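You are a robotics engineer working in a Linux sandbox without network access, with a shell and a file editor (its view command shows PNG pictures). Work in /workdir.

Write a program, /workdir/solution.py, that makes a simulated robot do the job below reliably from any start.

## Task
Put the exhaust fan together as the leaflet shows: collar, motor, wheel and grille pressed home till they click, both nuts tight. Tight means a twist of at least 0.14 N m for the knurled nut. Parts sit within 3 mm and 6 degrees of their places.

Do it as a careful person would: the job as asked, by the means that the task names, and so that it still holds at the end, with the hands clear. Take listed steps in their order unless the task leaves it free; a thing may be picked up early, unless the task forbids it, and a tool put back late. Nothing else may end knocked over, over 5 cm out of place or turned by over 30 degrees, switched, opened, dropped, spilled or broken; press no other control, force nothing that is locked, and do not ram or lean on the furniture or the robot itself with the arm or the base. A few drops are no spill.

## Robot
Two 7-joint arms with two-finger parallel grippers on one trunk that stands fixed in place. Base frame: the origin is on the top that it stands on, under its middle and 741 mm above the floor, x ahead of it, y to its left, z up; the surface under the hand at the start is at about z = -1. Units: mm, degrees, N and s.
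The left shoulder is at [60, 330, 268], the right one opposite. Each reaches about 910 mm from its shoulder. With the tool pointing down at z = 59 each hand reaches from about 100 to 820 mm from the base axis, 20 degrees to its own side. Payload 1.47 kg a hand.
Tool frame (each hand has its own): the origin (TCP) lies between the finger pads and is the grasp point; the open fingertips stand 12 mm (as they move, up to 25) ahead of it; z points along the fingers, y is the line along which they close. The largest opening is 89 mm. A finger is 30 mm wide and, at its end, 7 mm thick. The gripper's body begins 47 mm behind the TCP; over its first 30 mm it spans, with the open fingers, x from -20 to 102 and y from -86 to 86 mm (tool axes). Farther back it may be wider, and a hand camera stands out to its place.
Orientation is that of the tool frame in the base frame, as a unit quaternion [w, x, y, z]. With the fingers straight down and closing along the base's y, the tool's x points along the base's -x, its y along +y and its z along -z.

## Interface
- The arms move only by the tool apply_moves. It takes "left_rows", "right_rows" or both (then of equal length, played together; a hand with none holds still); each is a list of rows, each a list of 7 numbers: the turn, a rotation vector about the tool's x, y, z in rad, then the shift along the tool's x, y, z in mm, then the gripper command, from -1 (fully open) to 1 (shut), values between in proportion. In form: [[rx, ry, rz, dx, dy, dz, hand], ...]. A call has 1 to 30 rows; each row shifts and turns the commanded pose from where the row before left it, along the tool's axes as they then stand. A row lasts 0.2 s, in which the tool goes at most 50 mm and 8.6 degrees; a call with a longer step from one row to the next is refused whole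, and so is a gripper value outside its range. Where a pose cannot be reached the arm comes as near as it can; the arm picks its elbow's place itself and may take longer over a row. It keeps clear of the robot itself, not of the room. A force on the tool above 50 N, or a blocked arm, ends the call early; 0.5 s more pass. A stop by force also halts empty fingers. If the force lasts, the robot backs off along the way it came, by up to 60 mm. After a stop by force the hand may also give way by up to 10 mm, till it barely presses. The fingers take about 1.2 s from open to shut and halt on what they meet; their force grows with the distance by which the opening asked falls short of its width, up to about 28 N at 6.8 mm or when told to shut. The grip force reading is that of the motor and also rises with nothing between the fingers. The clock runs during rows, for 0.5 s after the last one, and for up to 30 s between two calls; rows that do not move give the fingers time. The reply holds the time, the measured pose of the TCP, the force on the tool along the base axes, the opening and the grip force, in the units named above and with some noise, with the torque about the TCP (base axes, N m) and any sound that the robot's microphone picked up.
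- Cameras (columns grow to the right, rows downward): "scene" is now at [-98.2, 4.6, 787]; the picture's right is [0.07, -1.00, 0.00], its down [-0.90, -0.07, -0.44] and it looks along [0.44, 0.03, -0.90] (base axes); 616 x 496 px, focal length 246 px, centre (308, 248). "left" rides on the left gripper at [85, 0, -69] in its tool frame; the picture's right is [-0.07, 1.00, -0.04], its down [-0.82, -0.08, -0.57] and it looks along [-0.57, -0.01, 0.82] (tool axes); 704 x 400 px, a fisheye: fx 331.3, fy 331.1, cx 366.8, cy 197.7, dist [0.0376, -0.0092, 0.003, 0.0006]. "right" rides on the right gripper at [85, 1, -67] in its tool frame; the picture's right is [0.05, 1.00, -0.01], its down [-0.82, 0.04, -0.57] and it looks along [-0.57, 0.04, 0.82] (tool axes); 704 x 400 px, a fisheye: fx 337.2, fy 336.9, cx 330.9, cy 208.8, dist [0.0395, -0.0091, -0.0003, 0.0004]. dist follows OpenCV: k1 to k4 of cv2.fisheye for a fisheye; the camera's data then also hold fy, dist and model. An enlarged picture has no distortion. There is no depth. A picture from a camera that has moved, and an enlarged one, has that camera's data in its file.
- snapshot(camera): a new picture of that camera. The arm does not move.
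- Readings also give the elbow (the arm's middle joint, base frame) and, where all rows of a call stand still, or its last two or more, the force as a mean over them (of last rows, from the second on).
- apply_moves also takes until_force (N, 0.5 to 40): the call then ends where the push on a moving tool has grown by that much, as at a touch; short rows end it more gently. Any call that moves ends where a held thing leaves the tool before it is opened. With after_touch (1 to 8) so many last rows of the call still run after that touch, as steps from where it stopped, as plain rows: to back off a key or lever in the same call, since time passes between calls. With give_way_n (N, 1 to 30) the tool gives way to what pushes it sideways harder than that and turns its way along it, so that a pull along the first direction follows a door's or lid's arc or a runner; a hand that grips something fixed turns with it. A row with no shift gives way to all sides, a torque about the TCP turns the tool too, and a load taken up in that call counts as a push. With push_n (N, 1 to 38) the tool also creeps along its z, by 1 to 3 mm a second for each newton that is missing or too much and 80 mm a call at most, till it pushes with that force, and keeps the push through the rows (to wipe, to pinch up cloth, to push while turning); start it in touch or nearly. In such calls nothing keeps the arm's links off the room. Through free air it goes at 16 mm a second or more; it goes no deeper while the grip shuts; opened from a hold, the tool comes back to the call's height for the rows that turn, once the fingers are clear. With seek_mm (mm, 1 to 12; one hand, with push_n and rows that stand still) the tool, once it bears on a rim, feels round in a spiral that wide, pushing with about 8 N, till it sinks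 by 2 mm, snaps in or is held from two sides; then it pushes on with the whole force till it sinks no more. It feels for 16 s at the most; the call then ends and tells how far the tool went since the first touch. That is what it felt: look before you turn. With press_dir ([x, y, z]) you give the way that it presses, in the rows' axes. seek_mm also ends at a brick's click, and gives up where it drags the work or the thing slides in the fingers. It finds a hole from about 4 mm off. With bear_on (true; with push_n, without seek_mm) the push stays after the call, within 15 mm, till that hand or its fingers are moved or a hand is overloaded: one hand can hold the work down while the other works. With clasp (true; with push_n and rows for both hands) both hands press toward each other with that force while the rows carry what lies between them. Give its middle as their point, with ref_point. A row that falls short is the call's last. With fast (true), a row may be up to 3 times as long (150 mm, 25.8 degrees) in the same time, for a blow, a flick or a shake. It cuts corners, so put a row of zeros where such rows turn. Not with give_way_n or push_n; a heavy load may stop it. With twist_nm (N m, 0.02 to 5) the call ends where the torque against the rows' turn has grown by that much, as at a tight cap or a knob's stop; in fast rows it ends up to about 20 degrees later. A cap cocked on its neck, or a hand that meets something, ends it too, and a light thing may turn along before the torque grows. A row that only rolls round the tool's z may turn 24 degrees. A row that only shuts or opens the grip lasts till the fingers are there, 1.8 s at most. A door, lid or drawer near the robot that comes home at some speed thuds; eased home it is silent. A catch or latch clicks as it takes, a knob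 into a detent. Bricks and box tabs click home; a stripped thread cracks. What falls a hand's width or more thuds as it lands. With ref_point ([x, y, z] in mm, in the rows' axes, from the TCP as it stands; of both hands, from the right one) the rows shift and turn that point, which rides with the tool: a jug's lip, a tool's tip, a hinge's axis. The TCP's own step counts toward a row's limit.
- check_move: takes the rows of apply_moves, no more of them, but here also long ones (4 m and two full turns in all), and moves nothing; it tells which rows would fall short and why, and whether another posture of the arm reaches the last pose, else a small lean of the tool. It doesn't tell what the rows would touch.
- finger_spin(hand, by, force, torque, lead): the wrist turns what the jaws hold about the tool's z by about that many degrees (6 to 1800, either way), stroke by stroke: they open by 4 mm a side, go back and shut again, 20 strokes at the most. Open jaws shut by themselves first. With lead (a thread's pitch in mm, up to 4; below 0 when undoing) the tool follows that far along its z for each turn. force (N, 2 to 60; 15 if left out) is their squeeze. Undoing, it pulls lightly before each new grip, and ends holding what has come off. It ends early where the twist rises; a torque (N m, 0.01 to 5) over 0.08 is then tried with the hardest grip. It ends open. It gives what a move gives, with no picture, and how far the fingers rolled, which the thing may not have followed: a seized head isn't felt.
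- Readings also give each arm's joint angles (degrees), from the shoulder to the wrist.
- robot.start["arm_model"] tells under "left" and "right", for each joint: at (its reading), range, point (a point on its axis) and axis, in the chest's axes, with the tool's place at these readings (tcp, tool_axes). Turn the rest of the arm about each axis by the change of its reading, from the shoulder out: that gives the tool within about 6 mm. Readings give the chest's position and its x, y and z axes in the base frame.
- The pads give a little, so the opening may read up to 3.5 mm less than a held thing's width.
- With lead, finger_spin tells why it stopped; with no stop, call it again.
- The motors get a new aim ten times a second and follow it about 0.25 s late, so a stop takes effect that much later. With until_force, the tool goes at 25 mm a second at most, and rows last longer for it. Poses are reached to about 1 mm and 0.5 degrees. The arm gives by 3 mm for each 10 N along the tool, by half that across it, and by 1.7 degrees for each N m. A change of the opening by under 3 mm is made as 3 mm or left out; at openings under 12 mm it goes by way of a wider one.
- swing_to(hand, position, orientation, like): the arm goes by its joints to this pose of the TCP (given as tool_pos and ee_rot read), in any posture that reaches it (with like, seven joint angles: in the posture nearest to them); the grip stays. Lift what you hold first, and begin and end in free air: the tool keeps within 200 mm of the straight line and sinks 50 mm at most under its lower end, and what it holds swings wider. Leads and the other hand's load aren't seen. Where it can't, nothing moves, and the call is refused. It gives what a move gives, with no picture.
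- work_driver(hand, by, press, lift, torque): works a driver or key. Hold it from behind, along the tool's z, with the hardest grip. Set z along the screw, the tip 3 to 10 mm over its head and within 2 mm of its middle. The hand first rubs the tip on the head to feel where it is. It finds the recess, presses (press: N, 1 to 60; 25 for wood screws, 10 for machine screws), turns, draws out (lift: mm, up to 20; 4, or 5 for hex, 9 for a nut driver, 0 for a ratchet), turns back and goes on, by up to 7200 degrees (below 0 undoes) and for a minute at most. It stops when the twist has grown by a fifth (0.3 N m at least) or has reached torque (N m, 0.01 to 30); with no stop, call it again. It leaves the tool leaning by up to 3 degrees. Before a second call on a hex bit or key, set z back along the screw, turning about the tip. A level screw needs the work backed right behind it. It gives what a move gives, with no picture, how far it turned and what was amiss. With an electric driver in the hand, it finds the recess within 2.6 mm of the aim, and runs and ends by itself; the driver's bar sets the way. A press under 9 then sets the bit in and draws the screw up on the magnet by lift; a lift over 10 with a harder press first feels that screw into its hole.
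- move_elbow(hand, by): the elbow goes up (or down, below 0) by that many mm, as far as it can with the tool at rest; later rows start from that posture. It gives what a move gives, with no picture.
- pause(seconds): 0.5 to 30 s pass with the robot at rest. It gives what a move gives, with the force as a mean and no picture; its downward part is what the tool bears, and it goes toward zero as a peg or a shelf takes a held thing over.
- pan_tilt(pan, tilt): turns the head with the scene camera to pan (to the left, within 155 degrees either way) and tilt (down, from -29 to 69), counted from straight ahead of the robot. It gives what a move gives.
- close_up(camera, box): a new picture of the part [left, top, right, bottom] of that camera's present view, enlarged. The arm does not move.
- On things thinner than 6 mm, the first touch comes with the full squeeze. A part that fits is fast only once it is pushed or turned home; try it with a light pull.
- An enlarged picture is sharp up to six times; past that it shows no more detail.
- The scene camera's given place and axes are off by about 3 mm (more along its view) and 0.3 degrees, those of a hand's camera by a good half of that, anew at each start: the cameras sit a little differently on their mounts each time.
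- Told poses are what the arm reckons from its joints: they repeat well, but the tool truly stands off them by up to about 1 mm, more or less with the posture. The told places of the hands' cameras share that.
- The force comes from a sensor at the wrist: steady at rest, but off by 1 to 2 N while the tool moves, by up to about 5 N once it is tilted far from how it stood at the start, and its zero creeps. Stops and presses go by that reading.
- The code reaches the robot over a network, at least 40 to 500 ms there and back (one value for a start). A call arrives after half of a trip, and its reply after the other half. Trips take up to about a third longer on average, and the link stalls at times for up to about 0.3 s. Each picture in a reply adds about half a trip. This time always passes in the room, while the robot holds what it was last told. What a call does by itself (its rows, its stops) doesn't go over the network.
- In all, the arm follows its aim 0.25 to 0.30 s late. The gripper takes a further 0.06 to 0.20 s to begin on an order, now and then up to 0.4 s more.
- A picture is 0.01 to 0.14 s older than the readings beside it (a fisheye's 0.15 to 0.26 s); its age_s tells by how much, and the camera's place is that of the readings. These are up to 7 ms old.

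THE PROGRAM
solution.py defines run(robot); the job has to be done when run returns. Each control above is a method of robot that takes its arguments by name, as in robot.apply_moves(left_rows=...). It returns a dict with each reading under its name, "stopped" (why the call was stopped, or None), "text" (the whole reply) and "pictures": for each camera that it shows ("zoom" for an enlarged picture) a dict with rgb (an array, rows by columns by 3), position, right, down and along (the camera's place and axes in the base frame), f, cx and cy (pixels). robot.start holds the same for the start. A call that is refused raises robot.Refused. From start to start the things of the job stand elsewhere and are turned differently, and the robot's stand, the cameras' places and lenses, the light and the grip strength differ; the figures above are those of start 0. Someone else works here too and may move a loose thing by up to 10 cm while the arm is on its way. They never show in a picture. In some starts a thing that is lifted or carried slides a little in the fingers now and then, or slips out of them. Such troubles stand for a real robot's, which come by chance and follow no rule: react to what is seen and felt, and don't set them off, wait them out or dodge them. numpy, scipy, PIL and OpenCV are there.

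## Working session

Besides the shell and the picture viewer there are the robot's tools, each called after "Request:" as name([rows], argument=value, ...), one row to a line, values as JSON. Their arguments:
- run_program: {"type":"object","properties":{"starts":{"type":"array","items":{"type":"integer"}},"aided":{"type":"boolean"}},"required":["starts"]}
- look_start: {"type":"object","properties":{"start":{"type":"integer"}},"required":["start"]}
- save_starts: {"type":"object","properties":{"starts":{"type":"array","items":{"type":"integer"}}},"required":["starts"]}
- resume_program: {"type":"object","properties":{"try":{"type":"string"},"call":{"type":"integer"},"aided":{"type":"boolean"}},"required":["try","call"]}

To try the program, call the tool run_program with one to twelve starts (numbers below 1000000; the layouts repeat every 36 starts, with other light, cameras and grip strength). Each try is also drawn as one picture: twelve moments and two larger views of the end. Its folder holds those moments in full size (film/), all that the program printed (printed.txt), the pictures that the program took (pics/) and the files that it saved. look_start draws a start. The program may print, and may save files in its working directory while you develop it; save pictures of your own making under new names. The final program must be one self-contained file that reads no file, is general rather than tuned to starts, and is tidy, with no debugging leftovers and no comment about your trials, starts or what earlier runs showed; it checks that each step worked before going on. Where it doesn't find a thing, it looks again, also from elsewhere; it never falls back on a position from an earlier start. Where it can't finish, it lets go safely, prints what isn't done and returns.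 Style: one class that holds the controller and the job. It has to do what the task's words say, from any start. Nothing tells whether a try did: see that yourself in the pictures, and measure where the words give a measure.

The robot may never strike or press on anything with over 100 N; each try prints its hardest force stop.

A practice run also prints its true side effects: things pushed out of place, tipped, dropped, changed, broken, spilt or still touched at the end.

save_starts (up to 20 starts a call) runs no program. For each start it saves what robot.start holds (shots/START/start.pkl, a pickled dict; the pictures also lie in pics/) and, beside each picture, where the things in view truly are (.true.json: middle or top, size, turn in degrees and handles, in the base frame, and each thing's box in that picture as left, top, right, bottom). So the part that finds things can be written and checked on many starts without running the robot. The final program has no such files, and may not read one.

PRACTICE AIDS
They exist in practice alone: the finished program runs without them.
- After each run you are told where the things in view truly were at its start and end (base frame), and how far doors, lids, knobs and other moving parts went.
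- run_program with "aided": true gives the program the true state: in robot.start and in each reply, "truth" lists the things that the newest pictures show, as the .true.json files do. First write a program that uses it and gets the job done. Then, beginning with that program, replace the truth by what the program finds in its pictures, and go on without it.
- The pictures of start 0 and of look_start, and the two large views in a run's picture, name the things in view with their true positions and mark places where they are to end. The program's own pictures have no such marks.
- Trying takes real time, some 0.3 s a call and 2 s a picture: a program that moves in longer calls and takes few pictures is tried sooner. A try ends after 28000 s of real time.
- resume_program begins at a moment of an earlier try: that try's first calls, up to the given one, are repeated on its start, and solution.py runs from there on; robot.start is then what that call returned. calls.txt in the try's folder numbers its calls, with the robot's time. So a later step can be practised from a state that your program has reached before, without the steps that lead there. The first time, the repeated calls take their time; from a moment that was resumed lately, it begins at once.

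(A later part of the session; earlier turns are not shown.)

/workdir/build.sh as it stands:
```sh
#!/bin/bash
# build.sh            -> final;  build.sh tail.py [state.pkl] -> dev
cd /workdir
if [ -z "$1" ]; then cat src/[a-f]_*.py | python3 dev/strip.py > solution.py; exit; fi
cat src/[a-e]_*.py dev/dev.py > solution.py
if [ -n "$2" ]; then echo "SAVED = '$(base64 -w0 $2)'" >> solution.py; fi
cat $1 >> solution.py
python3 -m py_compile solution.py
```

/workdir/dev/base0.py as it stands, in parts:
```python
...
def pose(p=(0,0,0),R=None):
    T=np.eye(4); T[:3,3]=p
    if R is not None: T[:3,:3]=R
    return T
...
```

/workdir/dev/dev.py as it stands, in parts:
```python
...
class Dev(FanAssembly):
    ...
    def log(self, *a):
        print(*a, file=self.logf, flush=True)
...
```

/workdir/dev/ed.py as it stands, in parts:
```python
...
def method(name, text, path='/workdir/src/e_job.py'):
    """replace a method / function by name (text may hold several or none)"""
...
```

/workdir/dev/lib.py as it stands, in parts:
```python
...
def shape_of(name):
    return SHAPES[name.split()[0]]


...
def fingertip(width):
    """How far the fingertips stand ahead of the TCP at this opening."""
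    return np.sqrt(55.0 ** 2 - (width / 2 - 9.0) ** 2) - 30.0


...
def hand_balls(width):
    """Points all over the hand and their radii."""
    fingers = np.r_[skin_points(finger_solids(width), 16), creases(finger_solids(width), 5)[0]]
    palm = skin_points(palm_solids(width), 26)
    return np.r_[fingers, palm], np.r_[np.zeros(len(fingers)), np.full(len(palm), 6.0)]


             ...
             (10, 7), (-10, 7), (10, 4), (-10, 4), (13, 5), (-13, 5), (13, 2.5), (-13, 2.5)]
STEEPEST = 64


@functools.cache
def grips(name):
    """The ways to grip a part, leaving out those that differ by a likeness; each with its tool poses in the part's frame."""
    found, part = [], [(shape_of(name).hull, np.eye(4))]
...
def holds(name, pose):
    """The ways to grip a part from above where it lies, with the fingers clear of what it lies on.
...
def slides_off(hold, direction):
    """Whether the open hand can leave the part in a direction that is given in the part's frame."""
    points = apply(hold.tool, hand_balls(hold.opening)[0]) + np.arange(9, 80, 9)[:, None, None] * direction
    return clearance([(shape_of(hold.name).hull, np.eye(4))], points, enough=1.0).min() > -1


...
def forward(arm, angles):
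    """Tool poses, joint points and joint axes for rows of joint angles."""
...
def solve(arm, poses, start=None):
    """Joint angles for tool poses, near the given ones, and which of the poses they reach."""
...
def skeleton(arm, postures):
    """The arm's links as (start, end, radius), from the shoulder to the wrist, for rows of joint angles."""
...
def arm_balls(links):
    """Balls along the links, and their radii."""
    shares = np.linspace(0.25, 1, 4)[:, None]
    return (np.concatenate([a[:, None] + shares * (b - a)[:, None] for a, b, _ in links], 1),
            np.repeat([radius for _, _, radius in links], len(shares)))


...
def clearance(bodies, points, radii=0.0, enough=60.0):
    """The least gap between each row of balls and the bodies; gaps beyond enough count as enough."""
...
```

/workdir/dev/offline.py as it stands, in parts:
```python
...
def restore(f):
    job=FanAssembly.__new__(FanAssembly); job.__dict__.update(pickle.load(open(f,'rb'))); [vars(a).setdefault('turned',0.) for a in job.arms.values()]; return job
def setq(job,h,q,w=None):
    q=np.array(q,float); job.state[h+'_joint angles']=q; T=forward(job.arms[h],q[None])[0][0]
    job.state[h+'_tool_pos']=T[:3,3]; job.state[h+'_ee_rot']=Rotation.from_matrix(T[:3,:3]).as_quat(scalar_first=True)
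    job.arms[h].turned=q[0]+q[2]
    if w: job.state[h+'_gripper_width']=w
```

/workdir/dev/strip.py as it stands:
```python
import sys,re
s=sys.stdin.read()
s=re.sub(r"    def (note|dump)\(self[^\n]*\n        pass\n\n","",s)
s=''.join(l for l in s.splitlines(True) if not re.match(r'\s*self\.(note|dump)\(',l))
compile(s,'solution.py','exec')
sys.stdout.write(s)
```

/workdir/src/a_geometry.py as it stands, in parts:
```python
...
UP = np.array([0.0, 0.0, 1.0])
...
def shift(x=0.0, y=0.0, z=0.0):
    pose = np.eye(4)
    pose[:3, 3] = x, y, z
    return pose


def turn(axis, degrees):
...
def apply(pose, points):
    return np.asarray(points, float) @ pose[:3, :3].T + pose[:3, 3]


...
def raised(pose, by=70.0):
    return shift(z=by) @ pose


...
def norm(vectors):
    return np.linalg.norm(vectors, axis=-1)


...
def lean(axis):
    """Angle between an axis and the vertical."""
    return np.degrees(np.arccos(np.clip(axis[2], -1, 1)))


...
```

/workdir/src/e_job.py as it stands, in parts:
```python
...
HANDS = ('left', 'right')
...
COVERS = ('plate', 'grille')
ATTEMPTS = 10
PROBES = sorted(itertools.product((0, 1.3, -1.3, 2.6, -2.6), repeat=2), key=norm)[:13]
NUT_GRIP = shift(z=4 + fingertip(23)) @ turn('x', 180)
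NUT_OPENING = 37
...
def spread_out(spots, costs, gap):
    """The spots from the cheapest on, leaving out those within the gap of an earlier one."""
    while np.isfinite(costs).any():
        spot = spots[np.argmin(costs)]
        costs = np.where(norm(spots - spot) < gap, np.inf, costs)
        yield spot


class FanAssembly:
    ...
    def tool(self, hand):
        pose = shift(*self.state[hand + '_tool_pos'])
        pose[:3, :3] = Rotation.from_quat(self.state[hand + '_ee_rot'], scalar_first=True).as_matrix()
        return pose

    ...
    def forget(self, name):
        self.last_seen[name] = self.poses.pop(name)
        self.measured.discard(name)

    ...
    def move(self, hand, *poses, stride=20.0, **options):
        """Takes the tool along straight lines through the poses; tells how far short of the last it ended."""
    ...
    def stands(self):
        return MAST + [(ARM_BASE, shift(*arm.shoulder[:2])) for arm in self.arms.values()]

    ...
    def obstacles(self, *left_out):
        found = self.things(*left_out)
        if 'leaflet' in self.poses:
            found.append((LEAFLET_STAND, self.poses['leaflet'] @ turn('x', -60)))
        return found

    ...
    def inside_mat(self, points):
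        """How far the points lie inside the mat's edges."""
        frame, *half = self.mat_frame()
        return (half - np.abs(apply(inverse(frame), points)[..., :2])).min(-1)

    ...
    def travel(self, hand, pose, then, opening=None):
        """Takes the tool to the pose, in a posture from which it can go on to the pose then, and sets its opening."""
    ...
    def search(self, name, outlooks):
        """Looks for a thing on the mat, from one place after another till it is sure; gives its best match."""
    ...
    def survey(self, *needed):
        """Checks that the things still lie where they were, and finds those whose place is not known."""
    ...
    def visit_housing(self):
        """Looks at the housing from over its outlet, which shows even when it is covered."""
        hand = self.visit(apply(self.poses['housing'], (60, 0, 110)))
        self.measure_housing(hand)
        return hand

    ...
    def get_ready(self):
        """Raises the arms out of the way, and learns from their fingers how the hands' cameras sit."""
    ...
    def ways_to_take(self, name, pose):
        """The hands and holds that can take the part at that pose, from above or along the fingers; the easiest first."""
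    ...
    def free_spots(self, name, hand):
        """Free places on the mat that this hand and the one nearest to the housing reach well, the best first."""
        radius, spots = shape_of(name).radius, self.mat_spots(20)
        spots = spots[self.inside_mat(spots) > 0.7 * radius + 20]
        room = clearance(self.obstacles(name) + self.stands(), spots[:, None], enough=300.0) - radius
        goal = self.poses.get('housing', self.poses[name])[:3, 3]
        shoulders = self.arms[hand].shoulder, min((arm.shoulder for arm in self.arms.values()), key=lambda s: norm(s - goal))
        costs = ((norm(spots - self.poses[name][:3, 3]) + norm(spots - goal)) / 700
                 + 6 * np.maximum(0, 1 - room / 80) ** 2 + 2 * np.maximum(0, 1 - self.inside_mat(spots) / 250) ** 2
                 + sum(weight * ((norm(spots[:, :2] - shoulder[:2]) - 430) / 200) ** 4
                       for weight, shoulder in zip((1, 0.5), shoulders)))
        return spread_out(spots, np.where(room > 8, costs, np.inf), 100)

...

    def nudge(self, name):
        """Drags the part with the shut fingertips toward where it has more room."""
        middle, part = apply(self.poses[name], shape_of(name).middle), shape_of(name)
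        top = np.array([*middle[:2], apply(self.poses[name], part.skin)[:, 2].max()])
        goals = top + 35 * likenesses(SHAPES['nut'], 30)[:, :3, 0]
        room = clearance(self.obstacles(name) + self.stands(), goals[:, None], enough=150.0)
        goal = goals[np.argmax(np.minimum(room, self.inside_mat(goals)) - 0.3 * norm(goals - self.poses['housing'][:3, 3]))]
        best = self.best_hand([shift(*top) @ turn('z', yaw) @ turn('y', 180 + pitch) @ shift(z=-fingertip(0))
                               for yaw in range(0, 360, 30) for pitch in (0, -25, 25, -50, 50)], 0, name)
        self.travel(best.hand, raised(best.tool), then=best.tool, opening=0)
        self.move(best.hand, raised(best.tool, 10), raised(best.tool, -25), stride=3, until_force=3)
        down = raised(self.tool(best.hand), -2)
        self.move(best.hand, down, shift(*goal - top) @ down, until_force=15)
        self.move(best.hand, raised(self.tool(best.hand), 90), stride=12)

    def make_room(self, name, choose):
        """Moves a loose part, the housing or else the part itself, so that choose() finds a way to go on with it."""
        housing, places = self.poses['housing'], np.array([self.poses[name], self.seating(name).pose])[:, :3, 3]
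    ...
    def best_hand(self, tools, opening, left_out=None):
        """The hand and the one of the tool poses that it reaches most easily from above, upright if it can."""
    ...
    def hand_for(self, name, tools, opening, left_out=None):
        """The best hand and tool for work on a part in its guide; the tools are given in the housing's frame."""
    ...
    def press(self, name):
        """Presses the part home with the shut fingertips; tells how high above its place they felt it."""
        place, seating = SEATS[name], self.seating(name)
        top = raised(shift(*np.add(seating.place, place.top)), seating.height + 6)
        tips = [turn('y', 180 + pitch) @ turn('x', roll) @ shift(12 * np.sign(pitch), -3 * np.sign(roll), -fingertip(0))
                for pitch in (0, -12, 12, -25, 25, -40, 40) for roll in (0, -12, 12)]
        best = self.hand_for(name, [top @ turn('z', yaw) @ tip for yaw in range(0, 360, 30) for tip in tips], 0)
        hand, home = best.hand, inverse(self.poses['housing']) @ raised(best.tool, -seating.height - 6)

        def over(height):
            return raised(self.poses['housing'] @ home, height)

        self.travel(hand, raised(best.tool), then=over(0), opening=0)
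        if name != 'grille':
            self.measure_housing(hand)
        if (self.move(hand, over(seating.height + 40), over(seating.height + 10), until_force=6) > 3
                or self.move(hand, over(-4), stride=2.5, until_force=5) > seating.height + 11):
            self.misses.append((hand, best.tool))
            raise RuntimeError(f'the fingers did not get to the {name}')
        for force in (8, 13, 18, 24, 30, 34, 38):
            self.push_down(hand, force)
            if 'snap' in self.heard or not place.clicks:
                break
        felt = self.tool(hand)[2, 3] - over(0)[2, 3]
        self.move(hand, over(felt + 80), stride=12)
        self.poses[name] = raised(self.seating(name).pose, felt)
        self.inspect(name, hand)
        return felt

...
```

```bash
cd /workdir; grep -v "search\|cpu" runs/041_start112/log.txt | sed -E 's/ T\[[^]]*\]//; s/ +/ /g' | cut -c1-230 | sed -n 5,110p
```

```text
7 12.5 swing r [379.0,-446.5,560.4] q[-19,-8,0,68,0,121,0] dq1 w88.9/0.0 
 trim 0.8428127887843307 [-0.07 -0.95 0.37 0.17 0.01 -0.1 ]
== state 8 collar_0
22 51.1 swing l [326.7,64.6,234.3] q[43,-18,2,134,0,64,74] dq2 w88.9/0.1 
 measure housing 0.78/0.98 [267.67 53.43 0.02] d [ 1.38 -3.61 5.01 -0.05 0.04 -0.06] o001_housing.jpg
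 PLAN collar left 75.8 (90, np.int64(0)) 11.0 True
25 70.3 swing l [74.9,198.5,140.6] q[92,-38,2,164,-5,83,-11] dq2 w88.9/0.1 
 measure collar 0.83/0.91 [ 89.76 157.36 -0.01] d [-0.08 -6.22 -3.22 0.23 0. 0.01] o002_collar.jpg
28 75.2 apply l [71.0,191.7,84.4] F[0.0,-0.6,-0.6] w88.9/0.0 {'until_force': 6} stopped in row 4 (left hand): TOUCH
 TROUBLE the fingers did not get to the collar
29 78.9 apply l [70.4,192.4,154.6] F[0.2,-0.6,-0.5] w88.9/0.0 {'until_force': 15} 
== state 29 collar_1
30 81.0 swing l [294.7,160.3,368.3] q[35,-23,2,115,-2,103,-6] dq1 w88.9/0.0 
31 83.7 swing l [379.9,445.5,559.4] q[-20,-8,0,68,0,121,0] dq0 w88.9/0.0 
 PLAN collar left 77.8 (38, np.int64(0)) 10.5 True
38 108.8 swing l [296.1,120.1,342.6] q[36,-20,0,117,7,97,11] dq0 w88.9/0.1 
39 110.8 swing l [0.8,180.2,114.1] q[92,-32,0,166,15,73,22] dq0 w88.9/0.0 
 measure collar 0.81/0.98 [ 25.73 126.35 0. ] d [-0.05 -4.26 -2.84 0.08 -0.01 0. ] o003_collar.jpg
42 116.0 apply l [-1.2,176.5,44.1] F[0.0,-0.1,-0.2] w88.9/0.0 {'until_force': 6} 
43 118.0 apply l [-1.1,176.4,44.3] F[0.05,0.02,0.08] w78.0/27.7 
44 120.2 apply l [-1.9,176.3,114.1] F[-0.1,-0.2,-1.8] w78.0/27.5 
45 123.3 swing l [129.5,81.8,223.7] q[62,-25,1,141,12,85,22] dq2 w78.0/27.4 
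 RAISED in swing_to the collar slipped out of the fingers 124.7 [233.7 74.2 219.9] stopped (left hand): the held thing left the tool; the commanded pose is now the measured one
 TROUBLE the collar slipped out of the fingers
== state 46 collar_2
47 127.7 swing l [380.5,445.2,559.7] q[-19,-8,0,68,0,120,0] dq1 w0.0/23.2 
54 143.5 swing l [382.1,135.5,376.2] q[31,-19,0,112,0,87,56] dq1 w0.0/22.1 
55 145.5 swing l [100.8,34.4,162.4] q[83,-30,-1,156,0,54,112] dq1 w0.0/23.1 
56 152.2 apply l [100.6,34.1,75.8] F[-0.1,0.1,0.0] w0.0/22.6 {'until_force': 3} 
57 153.6 apply l [100.5,34.7,66.3] F[0.1,0.0,-0.4] w0.0/22.1 {'until_force': 3} 
58 156.1 apply l [100.7,69.3,64.4] F[-0.2,0.1,-0.1] w0.0/22.7 {'until_force': 15} 
59 158.5 apply l [100.2,69.5,154.5] F[0.1,0.4,-0.1] w0.0/23.0 
 TROUBLE the collar lay where no hand could get at it
60 162.2 apply l [100.7,69.3,224.8] F[-0.1,0.3,-0.5] w0.0/23.0 {'until_force': 15} 
== state 60 collar_3
61 164.9 swing l [345.1,161.8,415.6] q[30,-26,0,110,0,95,56] dq0 w0.0/22.5 
62 167.0 swing l [378.8,446.9,560.0] q[-20,-8,0,68,0,121,0] dq0 w0.0/22.5 
 PLAN collar left 78 (146, np.int64(0)) 12.9 True
69 185.7 swing l [286.2,60.2,234.5] q[41,-20,1,136,14,69,58] dq2 w0.0/22.9 
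70 187.0 swing l [146.0,59.1,123.6] q[62,-24,1,158,19,52,57] dq2 w0.0/22.8 
71 189.0 apply l [146.0,58.6,123.0] F[0.12,0.55,0.07] w88.9/0.1 
 measure collar 0.84/0.40 [106.12 10.51 68.01] d [ 0.01 3.33 -4.23 0.17 0. 0. ] o004_collar.jpg
74 194.2 apply l [126.1,52.5,56.8] F[-0.1,0.3,-0.2] w88.9/0.1 {'until_force': 6} 
75 196.2 apply l [126.4,52.6,56.9] F[-0.12,0.26,0.12] w78.0/27.8 
76 198.4 apply l [144.1,54.8,124.0] F[0.3,0.0,-0.5] w78.0/27.8 
77 201.8 swing l [170.4,-7.4,235.2] q[60,-19,4,135,15,69,57] dq1 w78.0/27.4 
78 203.9 swing l [589.9,390.5,246.1] q[-5,26,-1,78,-1,91,-6] dq1 w78.0/27.6 
79 205.1 swing l [624.6,409.7,105.9] q[-6,39,-1,80,-1,76,-7] dq1 w78.0/27.6 
 load collar 0.81/0.89 [598.61 369.39 117.41] d [ 0.57 1.32 -0.22 -0.1 0.44 0.26] o005_collar.jpg
82 210.4 apply l [625.2,410.1,56.8] F[-0.3,0.2,0.3] w78.0/27.6 {'until_force': 3} stopped in row 15 (left hand): TOUCH
83 211.7 apply l [625.2,410.1,56.8] F[-0.06,0.28,0.09] w88.5/0.0 
84 213.9 apply l [624.8,410.2,136.7] F[-0.1,0.6,-0.4] w88.5/0.1 
 PLAN collar left 77.8 (27, np.int64(0)) 4.1 True
85 223.7 swing l [625.4,409.2,186.6] q[-6,35,-2,74,-1,86,-7] dq0 w88.5/0.1 
86 225.8 swing l [594.2,410.4,147.3] q[-20,38,1,77,22,90,-70] dq2 w88.5/0.0 
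87 227.9 swing l [600.0,433.2,154.7] q[-33,43,3,81,47,94,-133] dq2 w88.5/0.0 
88 228.8 swing l [600.2,432.6,105.5] q[-33,47,3,81,46,91,-136] dq3 w88.5/0.1 
 measure collar 0.88/0.96 [600.41 371.22 68.05] d [-0.03 -0.41 1.07 -0.25 0.02 -0. ] o006_collar.jpg
91 232.2 apply l [601.0,435.1,85.6] F[-0.4,0.5,-0.3] w90.1/1.5 {'until_force': 6} stopped in row 2 (left hand): TOUCH
 TROUBLE the fingers did not get to the collar
92 235.9 apply l [599.9,434.5,155.3] F[0.1,0.2,-0.4] w90.1/1.4 {'until_force': 15} 
== state 92 collar_4
93 238.1 swing l [531.0,438.8,365.1] q[-25,17,0,75,24,107,-67] dq2 w90.1/1.7 
94 240.4 swing l [379.2,446.5,559.9] q[-19,-9,-1,68,0,120,0] dq1 w90.1/1.8 
111 306.5 swing l [600.0,436.1,339.7] q[-13,15,2,80,-1,85,79] dq2 w90.1/2.0 
114 309.3 swing l [565.0,536.9,339.5] q[-22,14,0,81,0,85,98] dq0 w90.1/1.3 
117 332.6 swing l [359.5,100.4,421.2] q[38,-17,0,102,0,94,-3] dq0 w90.1/1.9 
118 335.5 swing l [33.8,123.1,417.3] q[96,-47,1,123,0,104,-105] dq1 w90.1/1.5 
119 337.1 swing l [-65.9,210.1,339.4] q[134,-60,1,142,1,99,-105] dq2 w90.1/1.6 
122 340.2 swing l [-90.4,294.6,340.4] q[137,-67,12,142,11,104,-66] dq2 w90.1/1.8 
125 360.8 swing l [1.3,148.8,346.2] q[94,-58,6,140,6,98,-96] dq1 w90.1/1.6 
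126 362.6 swing l [201.4,140.6,339.6] q[54,-48,0,137,0,91,-126] dq1 w90.1/1.8 
129 365.3 swing l [210.4,216.4,339.9] q[37,-57,0,141,0,97,-112] dq0 w90.1/1.5 
132 387.1 swing l [26.5,164.5,339.4] q[100,-61,1,142,1,100,-50] dq2 w90.1/1.7 
135 390.0 swing l [88.5,217.1,357.8] q[77,-72,1,142,-1,108,-24] dq8 w90.1/2.3 the left upper arm leant on something, up to 54 N hardest press of base, trunk or arm so far: 53 N stops so far: 1, the hardest at 68 N stopped (left ha
136 392.5 swing l [245.1,168.4,381.6] q[41,-45,0,129,0,95,-55] dq0 w90.1/1.8 the left upper arm leant on something, up to 11 N hardest press of base, trunk or arm so far: 53 N stops so far: 1, the hardest at 68 N
137 394.2 swing l [449.9,295.3,339.7] q[5,-17,0,116,0,81,-85] dq0 w90.1/1.8 hardest press of base, trunk or arm so far: 53 N stops so far: 1, the hardest at 68 N
138 395.3 pause l [449.8,294.8,339.9] F[-0.3,-0.3,-1.22] w90.1/1.6 {'seconds': 0.5} hardest press of base, trunk or arm so far: 53 N stops so far: 1, the hardest at 68 N
140 397.6 swing l [449.7,404.9,340.1] q[-10,-16,-1,115,0,81,-101] dq1 w90.1/2.0 hardest press of base, trunk or arm so far: 53 N stops so far: 1, the hardest at 68 N
141 398.7 pause l [449.6,403.9,339.8] F[-0.19,-0.33,-1.06] w90.1/1.7 {'seconds': 0.5} hardest press of base, trunk or arm so far: 53 N stops so far: 1, the hardest at 68 N
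143 420.1 swing l [324.3,452.4,339.8] q[-26,-36,1,131,0,86,-85] dq1 w90.1/1.8 hardest press of base, trunk or arm so far: 53 N stops so far: 1, the hardest at 68 N
144 421.2 pause l [324.3,452.4,339.8] F[0.03,-0.09,-1.3] w90.1/1.3 {'seconds': 0.5} hardest press of base, trunk or arm so far: 53 N stops so far: 1, the hardest at 68 N
146 422.9 swing l [324.1,563.6,340.2] q[-41,-24,-1,122,0,82,-101] dq1 w90.1/1.8 hardest press of base, trunk or arm so far: 53 N stops so far: 1, the hardest at 68 N
147 424.0 pause l [324.2,563.1,340.3] F[0.11,-0.23,-1.41] w90.1/1.6 {'seconds': 0.5} hardest press of base, trunk or arm so far: 53 N stops so far: 1, the hardest at 68 N
149 442.1 swing l [689.7,297.7,341.3] q[-5,22,0,76,24,73,-70] dq1 w90.1/1.7 hardest press of base, trunk or arm so far: 53 N stops so far: 1, the hardest at 68 N
150 443.3 pause l [688.9,299.7,341.6] F[-0.11,-0.16,-0.95] w90.1/1.8 {'seconds': 0.5} hardest press of base, trunk or arm so far: 53 N stops so far: 1, the hardest at 68 N
152 444.9 swing l [665.7,387.4,341.3] q[-10,10,-1,93,19,58,-48] dq1 w90.1/1.9 hardest press of base, trunk or arm so far: 53 N stops so far: 1, the hardest at 68 N
153 446.1 pause l [665.9,386.3,341.9] F[0.19,-0.72,-1.15] w90.1/1.6 {'seconds': 0.5} hardest press of base, trunk or arm so far: 53 N stops so far: 1, the hardest at 68 N
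 PLAN collar left 7.6 (3, np.int64(0)) 3.6 False
155 464.8 apply l [665.9,386.3,341.5] F[0.16,-0.74,-0.43] w90.1/27.7 hardest press of base, trunk or arm so far: 53 N stops so far: 1, the hardest at 68 N
156 467.1 swing l [295.9,612.5,172.7] q[-40,-5,-9,130,-3,68,-124] dq9 w90.1/27.9 hardest press of base, trunk or arm so far: 53 N stops so far: 1, the hardest at 68 N
157 468.3 pause l [296.4,612.5,172.6] F[0.15,-0.06,-0.22] w90.1/27.9 {'seconds': 0.5} hardest press of base, trunk or arm so far: 53 N stops so far: 1, the hardest at 68 N
 measure collar 0.08/1.00 [255.99 526.28 38.28] d [-0.91 2.81 3.16 -1.7 -6.38 5.16] o007_collar.jpg
 TROUBLE the collar is no longer where it was
159 472.4 apply l [296.4,612.1,242.8] F[0.2,0.2,-0.3] w90.1/27.7 {'until_force': 15} hardest press of base, trunk or arm so far: 53 N stops so far: 1, the hardest at 68 N
== state 159 collar_5
160 474.5 swing l [380.0,556.4,411.5] q[-30,-9,-4,95,-2,100,-62] dq0 w90.1/28.9 hardest press of base, trunk or arm so far: 53 N stops so far: 1, the hardest at 68 N
161 477.3 swing l [379.1,447.1,560.0] q[-27,-8,6,68,1,121,-1] dq7 w90.1/28.0 hardest press of base, trunk or arm so far: 53 N stops so far: 1, the hardest at 68 N
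168 500.1 pause l [379.1,447.0,560.1] F[-0.09,0.03,-0.82] w90.1/27.7 {'seconds': 0.5} hardest press of base, trunk or arm so far: 53 N stops so far: 1, the hardest at 68 N
170 519.4 pause l [379.1,447.0,560.1] F[-0.04,-0.02,-0.85] w90.1/27.5 {'seconds': 0.5} hardest press of base, trunk or arm so far: 53 N stops so far: 1, the hardest at 68 N
178 540.7 swing l [348.1,548.6,339.7] q[-37,-23,0,121,0,82,-7] dq0 w90.1/27.9 hardest press of base, trunk or arm so far: 53 N stops so far: 1, the hardest at 68 N
179 541.8 pause l [348.9,548.7,339.6] F[-0.4,-0.23,-1.29] w90.1/27.9 {'seconds': 0.5} hardest press of base, trunk or arm so far: 53 N stops so far: 1, the hardest at 68 N
181 544.2 swing l [349.0,588.5,340.0] q[-39,-18,-2,117,-1,81,-71] dq3 w90.1/27.4 hardest press of base, trunk or arm so far: 53 N stops so far: 1, the hardest at 68 N
182 545.4 pause l [349.0,588.7,340.0] F[-0.03,-0.24,-1.26] w90.1/27.9 {'seconds': 0.5} hardest press of base, trunk or arm so far: 53 N stops so far: 1, the hardest at 68 N
184 564.9 swing l [298.6,234.0,339.9] q[21,-43,0,135,0,89,-8] dq0 w90.1/27.9 hardest press of base, trunk or arm so far: 53 N stops so far: 1, the hardest at 68 N
185 566.0 pause l [298.9,234.2,340.0] F[-0.23,-0.46,-1.39] w90.1/27.5 {'seconds': 0.5} hardest press of base, trunk or arm so far: 53 N stops so far: 1, the hardest at 68 N
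```

View /workdir/runs/041_start112/film.png

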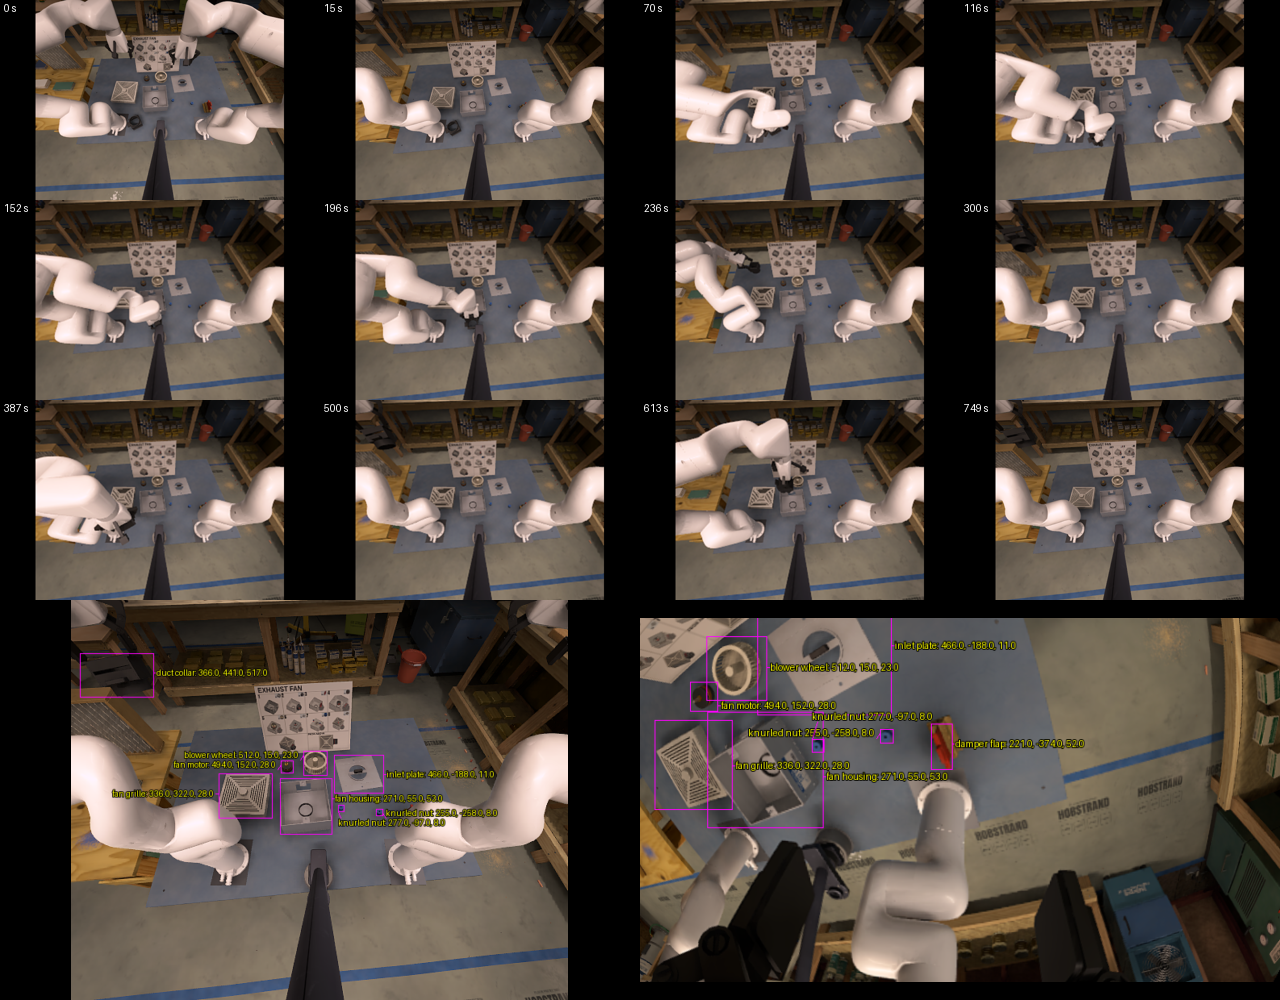

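```bash
cd /workdir && cat > dev/t17.py <<'E'
from dev.offline import *
import collections
def sl(hold, direction):
    points = apply(hold.tool, hand_balls(hold.opening)[0]) + np.arange(9, 80, 9)[:, None, None] * direction
    return clearance([(shape_of(hold.name).hull, np.eye(4))], points, enough=3.0).min()
def fine(hold, direction):
    points = apply(hold.tool, hand_balls(hold.opening)[0]) + np.arange(1.5, 80, 1.5)[:, None, None] * direction
    return clearance([(shape_of(hold.name).hull, np.eye(4))], points, enough=3.0).min()
for name in ('collar','flap','motor','wheel','plate','nut 1','grille'):
    for i,rest in enumerate(shape_of(name).rests):
        C=collections.Counter()
        for h in holds(name,rest):
            for tag,d in (('up',h.pose[2,:3]),('back',-h.tool[:3,2])):
                a,b=sl(h,d),fine(h,d)
                C[(h.width,tag,'ok' if b>1 else 'bad' if a<=-1 else f'{a:.1f}/{b:.1f}')]+=1
        print(name,i,{k:v for k,v in C.items() if k[2] not in('ok','bad')}, sum(v for k,v in C.items() if k[2]=='ok'))
E
python3 -m dev.t17 | cut -c1-900
```

```text
collar 0 {} 100
collar 1 {} 180
collar 2 {(77.8, 'up', '-0.5/-0.5'): 6} 294
collar 3 {} 92
collar 4 {} 80
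collar 5 {} 80
flap 0 {} 108
flap 1 {} 60
motor 0 {} 864
motor 1 {} 60
motor 2 {} 32
wheel 0 {} 432
wheel 1 {} 8
wheel 2 {} 0
plate 0 {} 72
nut 1 0 {} 1104
nut 1 1 {} 108
nut 1 2 {} 2208
grille 0 {} 360
```

```bash
cd /workdir && python3 - <<'E'
from dev.ed import *
sub(A,"points, enough=1.0).min() > -1","points, enough=1.0).min() > 0.5")
E
./lg 041_start115 170 | awk '/grille_0/{f=1} f' | head -24; ./lg 039_start88 170 | awk '/grille_0/{f=1} f' | head -14;  ./lg 041_start118 200 | grep -v "search\|cpu" | head -32
```

```text
== state 388 grille_0
 TROUBLE the grille lay where no hand could get at it
 cpu 110
== state 395 grille_1
 search grille 0.89/1.00 [889.01 -11.59 -1.16] d
 search grille 0.67/1.00 [863.69 -10.78 5.76] d
 search grille 0.32/1.00 [807. -29.66 57.45] d
 search grille 0.23/1.00 [790.56 26.87 69.29] d
 search grille 0.38/1.00 [839.85 19.45 78.39] d
 search grille 0.34/1.00 [858.36 23.96 66.06] d
 search grille 0.50/1.00 [911.86 -67.01 113.42] d
 search grille 0.38/1.00 [843.93 54.9 75.62] d
 search grille 0.23/1.00 [783.42 -57.37 103.45] d
 search grille 0.26/1.00 [750.66 -72.94 86.07] d
 search grille 0.12/1.00 [696.24 -0.14 68.3 ] d
 search grille 0.13/1.00 [681.47 -29.26 88.11] d
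 search grille 0.12/1.00 [687.57 -21.59 59.2 ] d
 search grille 0.30/1.00 [731.21 88.12 106.64] d
 search grille 0.21/1.00 [ 818.24 -191.91 105.31] d
 PLAN grille right 36 (23, np.int64(0)) 5.5 False
 measure grille 0.97/0.77 [873.44 -9.66 -1.42] d [ 9.77 2.32 -6.86 0.77 -1.56 0.54] o069_grille.jpg
420 982.2 apply r [868.8,-11.8,66.4] F[0.5,1.2,-1.3] w49.7/0.1 uf6 the right forearm leant on something, up to 5 N
 load grille 0.93/0.61 [549.39 114.06 138.98] d [ 0.27 0.08 0.14 -0.08 -0.02 -0.22] o070_grille.jpg
 search housing 0.60/0.31 [559.69 112.48 -1.19] d [10.61 -1.17 0.03 -0.02 -0. 0.11]
== state 363 grille_0
 TROUBLE the grille lay where no hand could get at it
 cpu 156
== state 370 grille_1
 search grille 0.90/1.00 [ 921.02 -137.02 -7.02] d
 search grille 0.53/1.00 [ 893.63 -147.78 4.52] d
 search grille 0.68/1.00 [ 895.75 -135.9 -7.49] d
 search grille 0.58/1.00 [871.87 -77.4 104.58] d
 search grille 0.22/1.00 [ 852.7 -135.76 115.37] d
 search grille 0.21/1.00 [ 862.14 -117.6 72.18] d
 search grille 0.36/1.00 [901.26 -81.01 105.97] d
 search grille 0.37/1.00 [ 888.35 -219.82 58.93] d
 search grille 0.12/1.00 [876.26 -63.05 126.91] d
 search grille 0.35/1.00 [ 886.4 -167.69 55.52] d
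 trim 0.803406437490791 [ 1.05 1.01 -1.33 -0.04 0.01 0.03]
 trim 0.8681052274411958 [ 1.01 -0.39 -1.36 -0.01 0. -0.02]
== state 8 collar_0
 measure housing 0.81/1.00 [180.87 49.27 -3.72] d [-1.95 10.49 1.3 0. 0.08 -0.21] o001_housing.jpg
 PLAN collar left 77.8 (43, np.int64(0)) 7.6 True
 measure collar 0.84/1.00 [ 98.93 -244.96 -3.7 ] d [ 0.03 -11.57 0.25 -0.13 -0.02 0. ] o002_collar.jpg
30 89.3 apply l [94.0,-145.0,71.7] F[3.2,-1.3,0.5] w88.9/0.1 uf6 TOUCH
 TROUBLE the fingers did not get to the collar
== state 31 collar_1
 PLAN collar right 77.8 (53, np.int64(0)) 11.8 True
 measure collar 0.81/0.89 [ 99.04 -244.76 -4.44] d [-0.74 0.13 0.19 0.16 -0.19 -0.07] o003_collar.jpg
 load collar 0.70/1.00 [456.56 -70. 45.91] d [-0.35 0.21 -0.22 -0.04 -0.58 -0.12] o004_collar.jpg
53 161.1 apply r [435.2,-30.5,17.2] F[-1.0,0.0,-0.1] w78.1/27.1 uf3 TOUCH
 PLAN collar left 7.6 (5, np.int64(0)) 1.6 False
 measure collar 0.78/0.88 [458.41 -70.37 -3.73] d [-1.5 -0.76 -0.01 -0.02 0. 0.34] o005_collar.jpg
 RAISED in swing_to the collar slipped out of the fingers 189.2 [314.6 187.1 273. ] stopped (left hand): the held thing left the tool; the commanded pose is now the measured one
 TROUBLE the collar slipped out of the fingers
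== state 65 collar_2
 PLAN collar left 78 (144, np.int64(0)) 7.9 True
 measure collar 0.75/0.99 [382.95 342.26 84.82] d [ 0.07 -0.56 -0.24 0.27 -0.17 -0.74] o006_collar.jpg
 TROUBLE the collar lies another way round
== state 105 collar_3
 PLAN collar right 78 (145, np.int64(0)) 8.8 True
 measure collar 0.77/0.99 [314.49 309.61 106.69] d [-0.22 -0.22 -0.93 -0.5 -0.07 0.28] o007_collar.jpg
 RAISED in swing_to swing_to was refused: it found no way there; nothing moved 417.0 [386.8 274. 138.9] None
 load collar 0.81/0.98 [ 435.47 -100.68 92.17] d [-0.9 -0.88 -0.18 -0.07 -0.03 -0.01] o008_collar.jpg
125 430.9 apply r [430.4,-58.0,63.3] F[-0.9,0.6,0.1] w78.1/26.9 uf3 TOUCH
 PLAN collar right 7.6 (3, np.int64(0)) 4.4 False
 measure collar 0.57/0.95 [437.43 -98.51 41.39] d [ 1.95 -0.17 0.47 -0.05 -0.65 0.01] o009_collar.jpg
 load collar 0.78/0.91 [175.48 149.27 111.75] d [ 0.33 2.49 -1.83 0.37 0.05 0.03] o010_collar.jpg
 measure housing 0.88/0.11 [180.45 50.43 -3.6 ] d [ 1.16 0.4 0.12 -0. -0.01 0.01] o011_housing.jpg
 load collar 0.78/0.90 [177.49 150.33 70.1 ] d [ 0.34 0.11 -0.39 0.01 0.04 -0.04] o012_collar.jpg
```

```bash
cd /workdir && grep "leant" runs/03[1-9]*/log.txt runs/04*/log.txt | sed -E 's/ T\[[^]]*\]//; s/ +/ /g; s/runs.//; s/.log.txt//' | cut -c1-200 | head -20
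cat > dev/t17.py <<'E'
from dev.offline import *
for f in sorted(glob.glob('runs/04*/state_*grille_0.pkl')+glob.glob('runs/03[6-9]*/state_*grille_0.pkl')):
    job=restore(f)
    if 'grille' not in job.poses: continue
    P=job.poses['grille']
    if P[0,3]<700: continue
    for h in HANDS: setq(job,h,job.homes[h])
    out=[]
    for d in (-20,0,20,40,60,80):
        job.poses['grille']=shift(d)@P
        w=job.ways_to_take('grille',job.poses['grille'])
        out.append(f"{w[0].hand[0]}{w[0].cost:.0f}/{lean(-(w[0].pose@w[0].tool)[:3,2]):.0f}" if w else '-')
    print(f[5:18],P[:2,3].round(),round(min(norm(P[:2,3]-a.shoulder[:2]) for a in job.arms.values())),*out)
E
python3 -m dev.t17
```

```text
038_start79:379 941.6 apply r [870.3,-13.6,58.7] F[0.5,0.1,0.7] w49.6/0.1 {'until_force': 6} the right forearm leant on something, up to 8 N
041_start112:135 390.0 swing l [88.5,217.1,357.8] q[77,-72,1,142,-1,108,-24] dq8 w90.1/2.3 the left upper arm leant on something, up to 54 N hardest press of base, trunk or arm so far: 53 N stops so f
041_start112:136 392.5 swing l [245.1,168.4,381.6] q[41,-45,0,129,0,95,-55] dq0 w90.1/1.8 the left upper arm leant on something, up to 11 N hardest press of base, trunk or arm so far: 53 N stops so fa
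041_start112:206 642.0 swing l [162.4,304.3,353.0] q[11,-74,0,142,1,110,12] dq2 w90.1/28.4 the left upper arm leant on something, up to 29 N hardest press of base, trunk or arm so far: 53 N stops so f
041_start112:207 643.1 pause l [161.9,303.9,352.8] F[15.18,-15.37,22.21] w90.1/28.1 {'seconds': 0.5} the left upper arm leant on something, up to 28 N hardest press of base, trunk or arm so far: 53 N 
041_start112:209 662.1 swing l [220.4,364.2,339.8] q[-13,-62,0,142,0,100,-13] dq0 w90.1/27.9 the left upper arm leant on something, up to 27 N hardest press of base, trunk or arm so far: 53 N stops so
041_start115:420 982.2 apply r [868.8,-11.8,66.4] F[0.5,1.2,-1.3] w49.7/0.1 {'until_force': 6} the right forearm leant on something, up to 5 N
036_start70/s [ 831. -173.] 787 r1/30 r1/30 r1/30 r1/30 r2/45 r2/45
038_start79/s [871. -20.] 868 r2/45 r3/45 r7/60 - - -
038_start84/s [ 860. -221.] 808 r1/30 r1/30 r1/30 r2/45 r3/60 r6/60
039_start88/s [ 921. -137.] 882 r3/60 r6/60 - - - -
039_start91/s [851. -45.] 840 r1/31 r2/46 r2/46 r3/61 - -
039_start93/s [793.  27.] 793 l1/30 l1/30 l1/30 l2/30 l2/45 l3/45
040_start101/ [813. -18.] 815 r1/30 r1/30 r2/45 r2/45 r3/45 -
040_start103/ [ 918. -161.] 874 r2/45 r5/60 - - - -
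040_start106/ [ 825. -166.] 782 r1/15 r1/30 r1/30 r1/30 r2/45 r2/45
040_start107/ [ 883. -102.] 854 r2/45 r2/45 r3/45 - - -
041_start115/ [888. -12.] 887 r3/46 - - - - -
```

```bash
cd /workdir && grep -E "^(41[5-9]|42[0-4]) " runs/041_start115/log.txt | cut -c1-200; grep -E "^(37[5-9]|38[0-2]) " runs/038_start79/log.txt | cut -c1-200; cat > dev/t17.py <<'E'
from dev.offline import *
job=restore('runs/041_start115/state_395_grille_1.pkl')
import re
for l in open('runs/041_start115/log.txt'):
    if l.startswith('417 '): q=np.array(eval(re.search(r'q(\[.*?\])',l)[1]),float)
arm=job.arms['right']; T=forward(arm,q[None])[0][0]; T2=T.copy(); T2[:3,3]=868.8,-11.8,66.4
q2=solve(arm,[T2],q)[0][0]; print(q2, T[:3,2], job.poses['leaflet'][:3,3])
for i,(a,b,r) in enumerate(skeleton(arm,q2[None])):
    print(i,a[0],b[0],[round(clearance([o],*arm_balls([(a,b,r)]),200.)[0]) for o in job.obstacles()])
print(list(job.poses))
E
python3 -m dev.t17
```

```text
415 972.1 swing r [785.2,36.8,209.3] q[28,54,0,52,-5,43,-73] dq2 w20.3/0.0  
416 975.1 swing r [860.7,-12.2,143.4] q[21,68,1,44,3,24,-4] dq0 w20.3/0.1  
417 976.5 apply r [860.7,-12.3,143.4] F[0.79,0.28,-1.06] T[0.0,-0.03,-0.04] w49.7/0.1  
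420 982.2 apply r [868.8,-11.8,66.4] F[0.5,1.2,-1.3] T[-0.07,-0.1,-0.13] w49.7/0.1 {'until_force': 6} the right forearm leant on something, up to 5 N
421 983.7 apply r [868.9,-12.0,66.6] F[0.38,1.04,-1.14] T[0.16,0.0,-0.13] w36.0/27.9  
422 985.9 apply r [869.0,-11.5,136.2] F[0.7,0.9,-3.3] T[-0.03,-0.08,-0.09] w36.0/28.3  
423 988.6 swing r [868.9,-50.4,272.3] q[17,59,3,40,3,36,-8] dq2 w36.0/27.7  
424 992.4 swing r [552.7,108.9,255.1] q[26,38,3,68,44,80,-103] dq2 w36.0/28.2  
375 935.1 swing r [868.4,-22.0,129.0] q[19,70,4,44,0,21,-5] dq5 w20.3/0.1  
376 936.3 apply r [868.4,-22.1,128.8] F[0.4,-0.17,0.64] T[0.01,0.06,0.04] w49.6/0.0  
379 941.6 apply r [870.3,-13.6,58.7] F[0.5,0.1,0.7] T[-0.03,0.11,0.01] w49.6/0.1 {'until_force': 6} the right forearm leant on something, up to 8 N
380 943.0 apply r [870.4,-13.7,59.0] F[0.32,-0.34,0.74] T[0.22,0.21,0.11] w35.7/28.0  
381 945.3 apply r [869.8,-12.3,128.6] F[0.1,-0.4,-1.7] T[0.05,0.01,0.05] w35.7/27.3  
382 947.1 swing r [869.9,-51.7,264.0] q[16,59,5,42,0,35,-6] dq2 w35.7/28.0  Traceback (most recent call last):
  File "<frozen runpy>", line 203, in _run_module_as_main
  File "<frozen runpy>", line 88, in _run_code
  File "/workdir/dev/t17.py", line 5, in <module>
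    if l.startswith('417 '): q=np.array(eval(re.search(r'q(\[.*?\])',l)[1]),float)
                                             ~~~~~~~~~~~~~~~~~~~~~~~~~~^^^
TypeError: 'NoneType' object is not subscriptable
```

```bash
cd /workdir && sed -i "s/'417 '/'416 '/" dev/t17.py && python3 -m dev.t17
```

```text
[20.98 82.12  1.08 31.29  3.37 22.6  -4.65] [ 0.64  0.28 -0.72] [ 568.75 -176.65   11.64]
0 [  60.37 -329.97  267.9 ] [  35.99 -266.49  267.9 ] [200, 200, 200, 200]
1 [  35.99 -266.49  267.9 ] [ 119.22 -234.54  280.24] [200, 200, 200, 200]
2 [ 119.22 -234.54  280.24] [ 199.08 -276.73  288.47] [200, 136, 200, 135]
3 [ 199.08 -276.73  288.47] [ 331.37 -225.9   308.05] [200, 81, 200, 80]
4 [ 331.37 -225.9   308.05] [ 337.73 -222.39  256.08] [200, 56, 200, 56]
5 [ 337.73 -222.39  256.08] [ 362.26 -285.8   254.8 ] [200, -1, 200, -3]
6 [ 362.26 -285.8   254.8 ] [ 444.85 -254.85  301.05] [200, 11, 200, 10]
7 [ 444.85 -254.85  301.05] [ 488.57 -164.4   270.54] [200, 60, 200, 59]
8 [ 488.57 -164.4   270.54] [ 608.02 -117.07  214.93] [137, 106, 200, 105]
9 [ 608.02 -117.07  214.93] [644.   -54.56 194.37] [77, 116, 200, 116]
10 [644.   -54.56 194.37] [ 674.42 -139.02  187.83] [90, 68, 200, 67]
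11 [ 674.42 -139.02  187.83] [711.97 -81.89 243.63] [137, 86, 200, 85]
12 [711.97 -81.89 243.63] [773.58 -54.32 173.96] [126, 129, 200, 129]
['housing', 'leaflet', 'block']
```

```bash
cd /workdir && python3 - <<'E'
from dev.ed import *
sub(A,'''STEEPEST = 64
''','''STEEPEST = 64
# Tool poses at which the lowest edge of the shut fingertips is at the origin.
TOUCHES = np.array([turn('z', yaw) @ turn('y', 180 + pitch) @ turn('x', roll)
                    @ shift(12 * np.sign(pitch), -3 * np.sign(roll), -fingertip(0))
                    for yaw in range(0, 360, 30) for pitch in (0, -12, 12, -25, 25, -40, 40) for roll in (0, -12, 12)])
''')
sub(J,'''        tips = [turn('y', 180 + pitch) @ turn('x', roll) @ shift(12 * np.sign(pitch), -3 * np.sign(roll), -fingertip(0))
                for pitch in (0, -12, 12, -25, 25, -40, 40) for roll in (0, -12, 12)]
        best = self.hand_for(name, [top @ turn('z', yaw) @ tip for yaw in range(0, 360, 30) for tip in tips], 0)
''','''        best = self.hand_for(name, top @ TOUCHES, 0)
''')
method('nudge','''
    def nudge(self, name):
        """Drags the part with the shut fingertips toward where it has more room and is easier to reach."""
        part, pose = shape_of(name), self.poses[name]
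        skin, steps = apply(pose, part.skin), np.array([40 * turn('z', angle)[:3, 0] for angle in range(0, 360, 30)])
        goals = apply(pose, part.middle) + steps
        room = clearance(self.obstacles(name) + self.stands(), skin + steps[:, None])
        stretch = np.min([np.abs(norm((goals - arm.shoulder)[:, :2]) - EASY_REACH) for arm in self.arms.values()], 0)
        step = steps[np.argmax(np.minimum(room, self.inside_mat(goals)) - 0.5 * stretch)]
        tops = itertools.islice(spread_out(skin, -skin[:, 2].round(), 0.5 * part.radius), 12)
        best = self.best_hand(np.concatenate([shift(*top + 6 * UP) @ TOUCHES[::3] for top in tops]), 0)
        self.travel(best.hand, raised(best.tool), then=best.tool, opening=0)
        self.move(best.hand, raised(best.tool, 6), raised(best.tool, -20), stride=3, until_force=3)
        down = raised(self.tool(best.hand), -2)
        self.move(best.hand, down, shift(*step) @ down, until_force=15)
        self.move(best.hand, raised(self.tool(best.hand), 90), stride=12)
''')
sub(J,"shoulder[:2]) - 430) / 200)","shoulder[:2]) - EASY_REACH) / 200)")
sub(J,"ATTEMPTS = 10\n","ATTEMPTS = 10\nEASY_REACH = 430\n")
E
cat > dev/x9.py <<'E'
def run(robot):
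    j=Dev(robot)
    j.get_ready(); j.survey('housing'); j.visit_housing()
    for name in ('grille','wheel','collar','plate','motor','nut 1'):
        try:
            j.log('NUDGE',name,j.poses[name][:3,3]); t=time.process_time(); j.nudge(name); j.log('cpu',time.process_time()-t)
            j.forget(name); j.survey('housing'); j.log('NOW',name,j.poses[name][:3,3])
        except Exception: j.log(traceback.format_exc()); print('EXC',name)
E
./build.sh dev/x9.py
```

```text
(no output)
```

Request:
run_program(starts=[88])

```text
start 88: the program ran to its end; ended at 168 s after 91 calls; force stops 0; side effects: none; picture: runs/042_start88/film.png
truly, at the start (base frame, mm): fan housing middle [667.0, 53.0, 47.0], turned -96.0 degrees; damper flap middle [177.0, 158.0, 45.0], turned 126.0 degrees; inlet plate middle [178.0, -74.0, 5.0], turned -82.0 degrees; duct collar middle [316.0, 172.0, 27.0], turned 119.0 degrees; fan motor middle [686.0, -134.0, 21.0], turned 174.0 degrees; blower wheel middle [865.0, 276.0, 16.0], turned 158.0 degrees; knurled nut middle [366.0, 34.0, 2.0], turned -75.0 degrees; knurled nut middle [500.0, 86.0, 2.0], turned -55.0 degrees; fan grille middle [911.0, -136.0, 21.0], turned 175.0 degrees; slotted block middle [176.0, 159.0, 11.0], turned 126.0 degrees; leaflet middle [535.0, -331.0, 126.0], turned 178.0 degrees
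truly, at the end (base frame, mm): fan housing middle [667.0, 53.0, 47.0], turned -96.0 degrees; damper flap middle [177.0, 158.0, 45.0], turned 126.0 degrees; inlet plate middle [208.0, -84.0, 5.0], turned -77.0 degrees; duct collar middle [349.0, 171.0, 27.0], turned 121.0 degrees; fan motor middle [686.0, -134.0, 21.0], turned 174.0 degrees; blower wheel middle [840.0, 284.0, 16.0], turned 163.0 degrees; knurled nut middle [399.0, 51.0, 2.0], turned -75.0 degrees; knurled nut middle [500.0, 86.0, 2.0], turned -55.0 degrees; fan grille middle [911.0, -162.0, 21.0], turned -177.0 degrees
```

```bash
cd /workdir && ./lg 042_start88 150 | grep -v search | tail -50
```

```text
 trim 0.8375516645174085 [ 0.1 1.27 -0.51 0.03 0.02 -0.02]
 trim 0.8775981134273696 [ 0.83 0.82 1.03 -0.15 0.03 0.1 ]
 measure housing 0.78/0.99 [666.49 55.84 -7.09] d [ 1.81 -5.8 -2.09 -0.06 0.02 -0.3 ] o001_housing.jpg
NUDGE grille [ 918.38 -136.66 -7.06]
25 48.3 apply r [819.4,-127.5,58.7] F[-0.4,-0.2,0.9] w0.0/22.4 uf3 TOUCH
cpu 0.23092454000000018
NOW grille [ 920.99 -163.33 -7.05]
NUDGE wheel [873.39 278.1 -7.08]
37 70.9 apply l [840.8,289.2,56.7] F[-0.2,0.2,-0.1] w0.0/20.2 uf3 TOUCH
cpu 0.23834757999999923
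NOW wheel [847.76 286. -7.08]
NUDGE collar [344.54 128.98 -7.05]
48 91.5 apply l [331.8,161.5,73.6] F[0.0,0.1,-0.1] w0.0/20.8 uf3
49 92.6 apply l [331.7,161.6,71.5] F[0.0,0.3,-0.2] w0.0/20.3 uf3
cpu 0.9933409189999978
NOW collar [378.65 128.76 -7.07]
NUDGE plate [181.6 -74.75 -7. ]
60 118.1 apply r [289.1,-155.6,19.0] F[-0.1,0.3,0.5] w0.0/21.7 uf3 TOUCH
cpu 0.9398559100000021
NOW plate [212.2 -84.99 -7.06]
NUDGE motor [ 694.63 -134.91 -7.09]
71 138.4 apply r [692.1,-139.0,72.8] F[0.0,0.0,0.6] w0.0/22.6 uf3 TOUCH
cpu 0.6285083999999941
NOW motor [ 694.62 -134.92 -7.09]
NUDGE nut 1 [371.26 33.97 -7.09]
82 159.2 apply l [377.6,44.0,34.1] F[0.1,-0.2,0.5] w0.0/20.7 uf3 TOUCH
cpu 1.0863662390000002
NOW nut 1 [403.98 50.91 -7.09]
```

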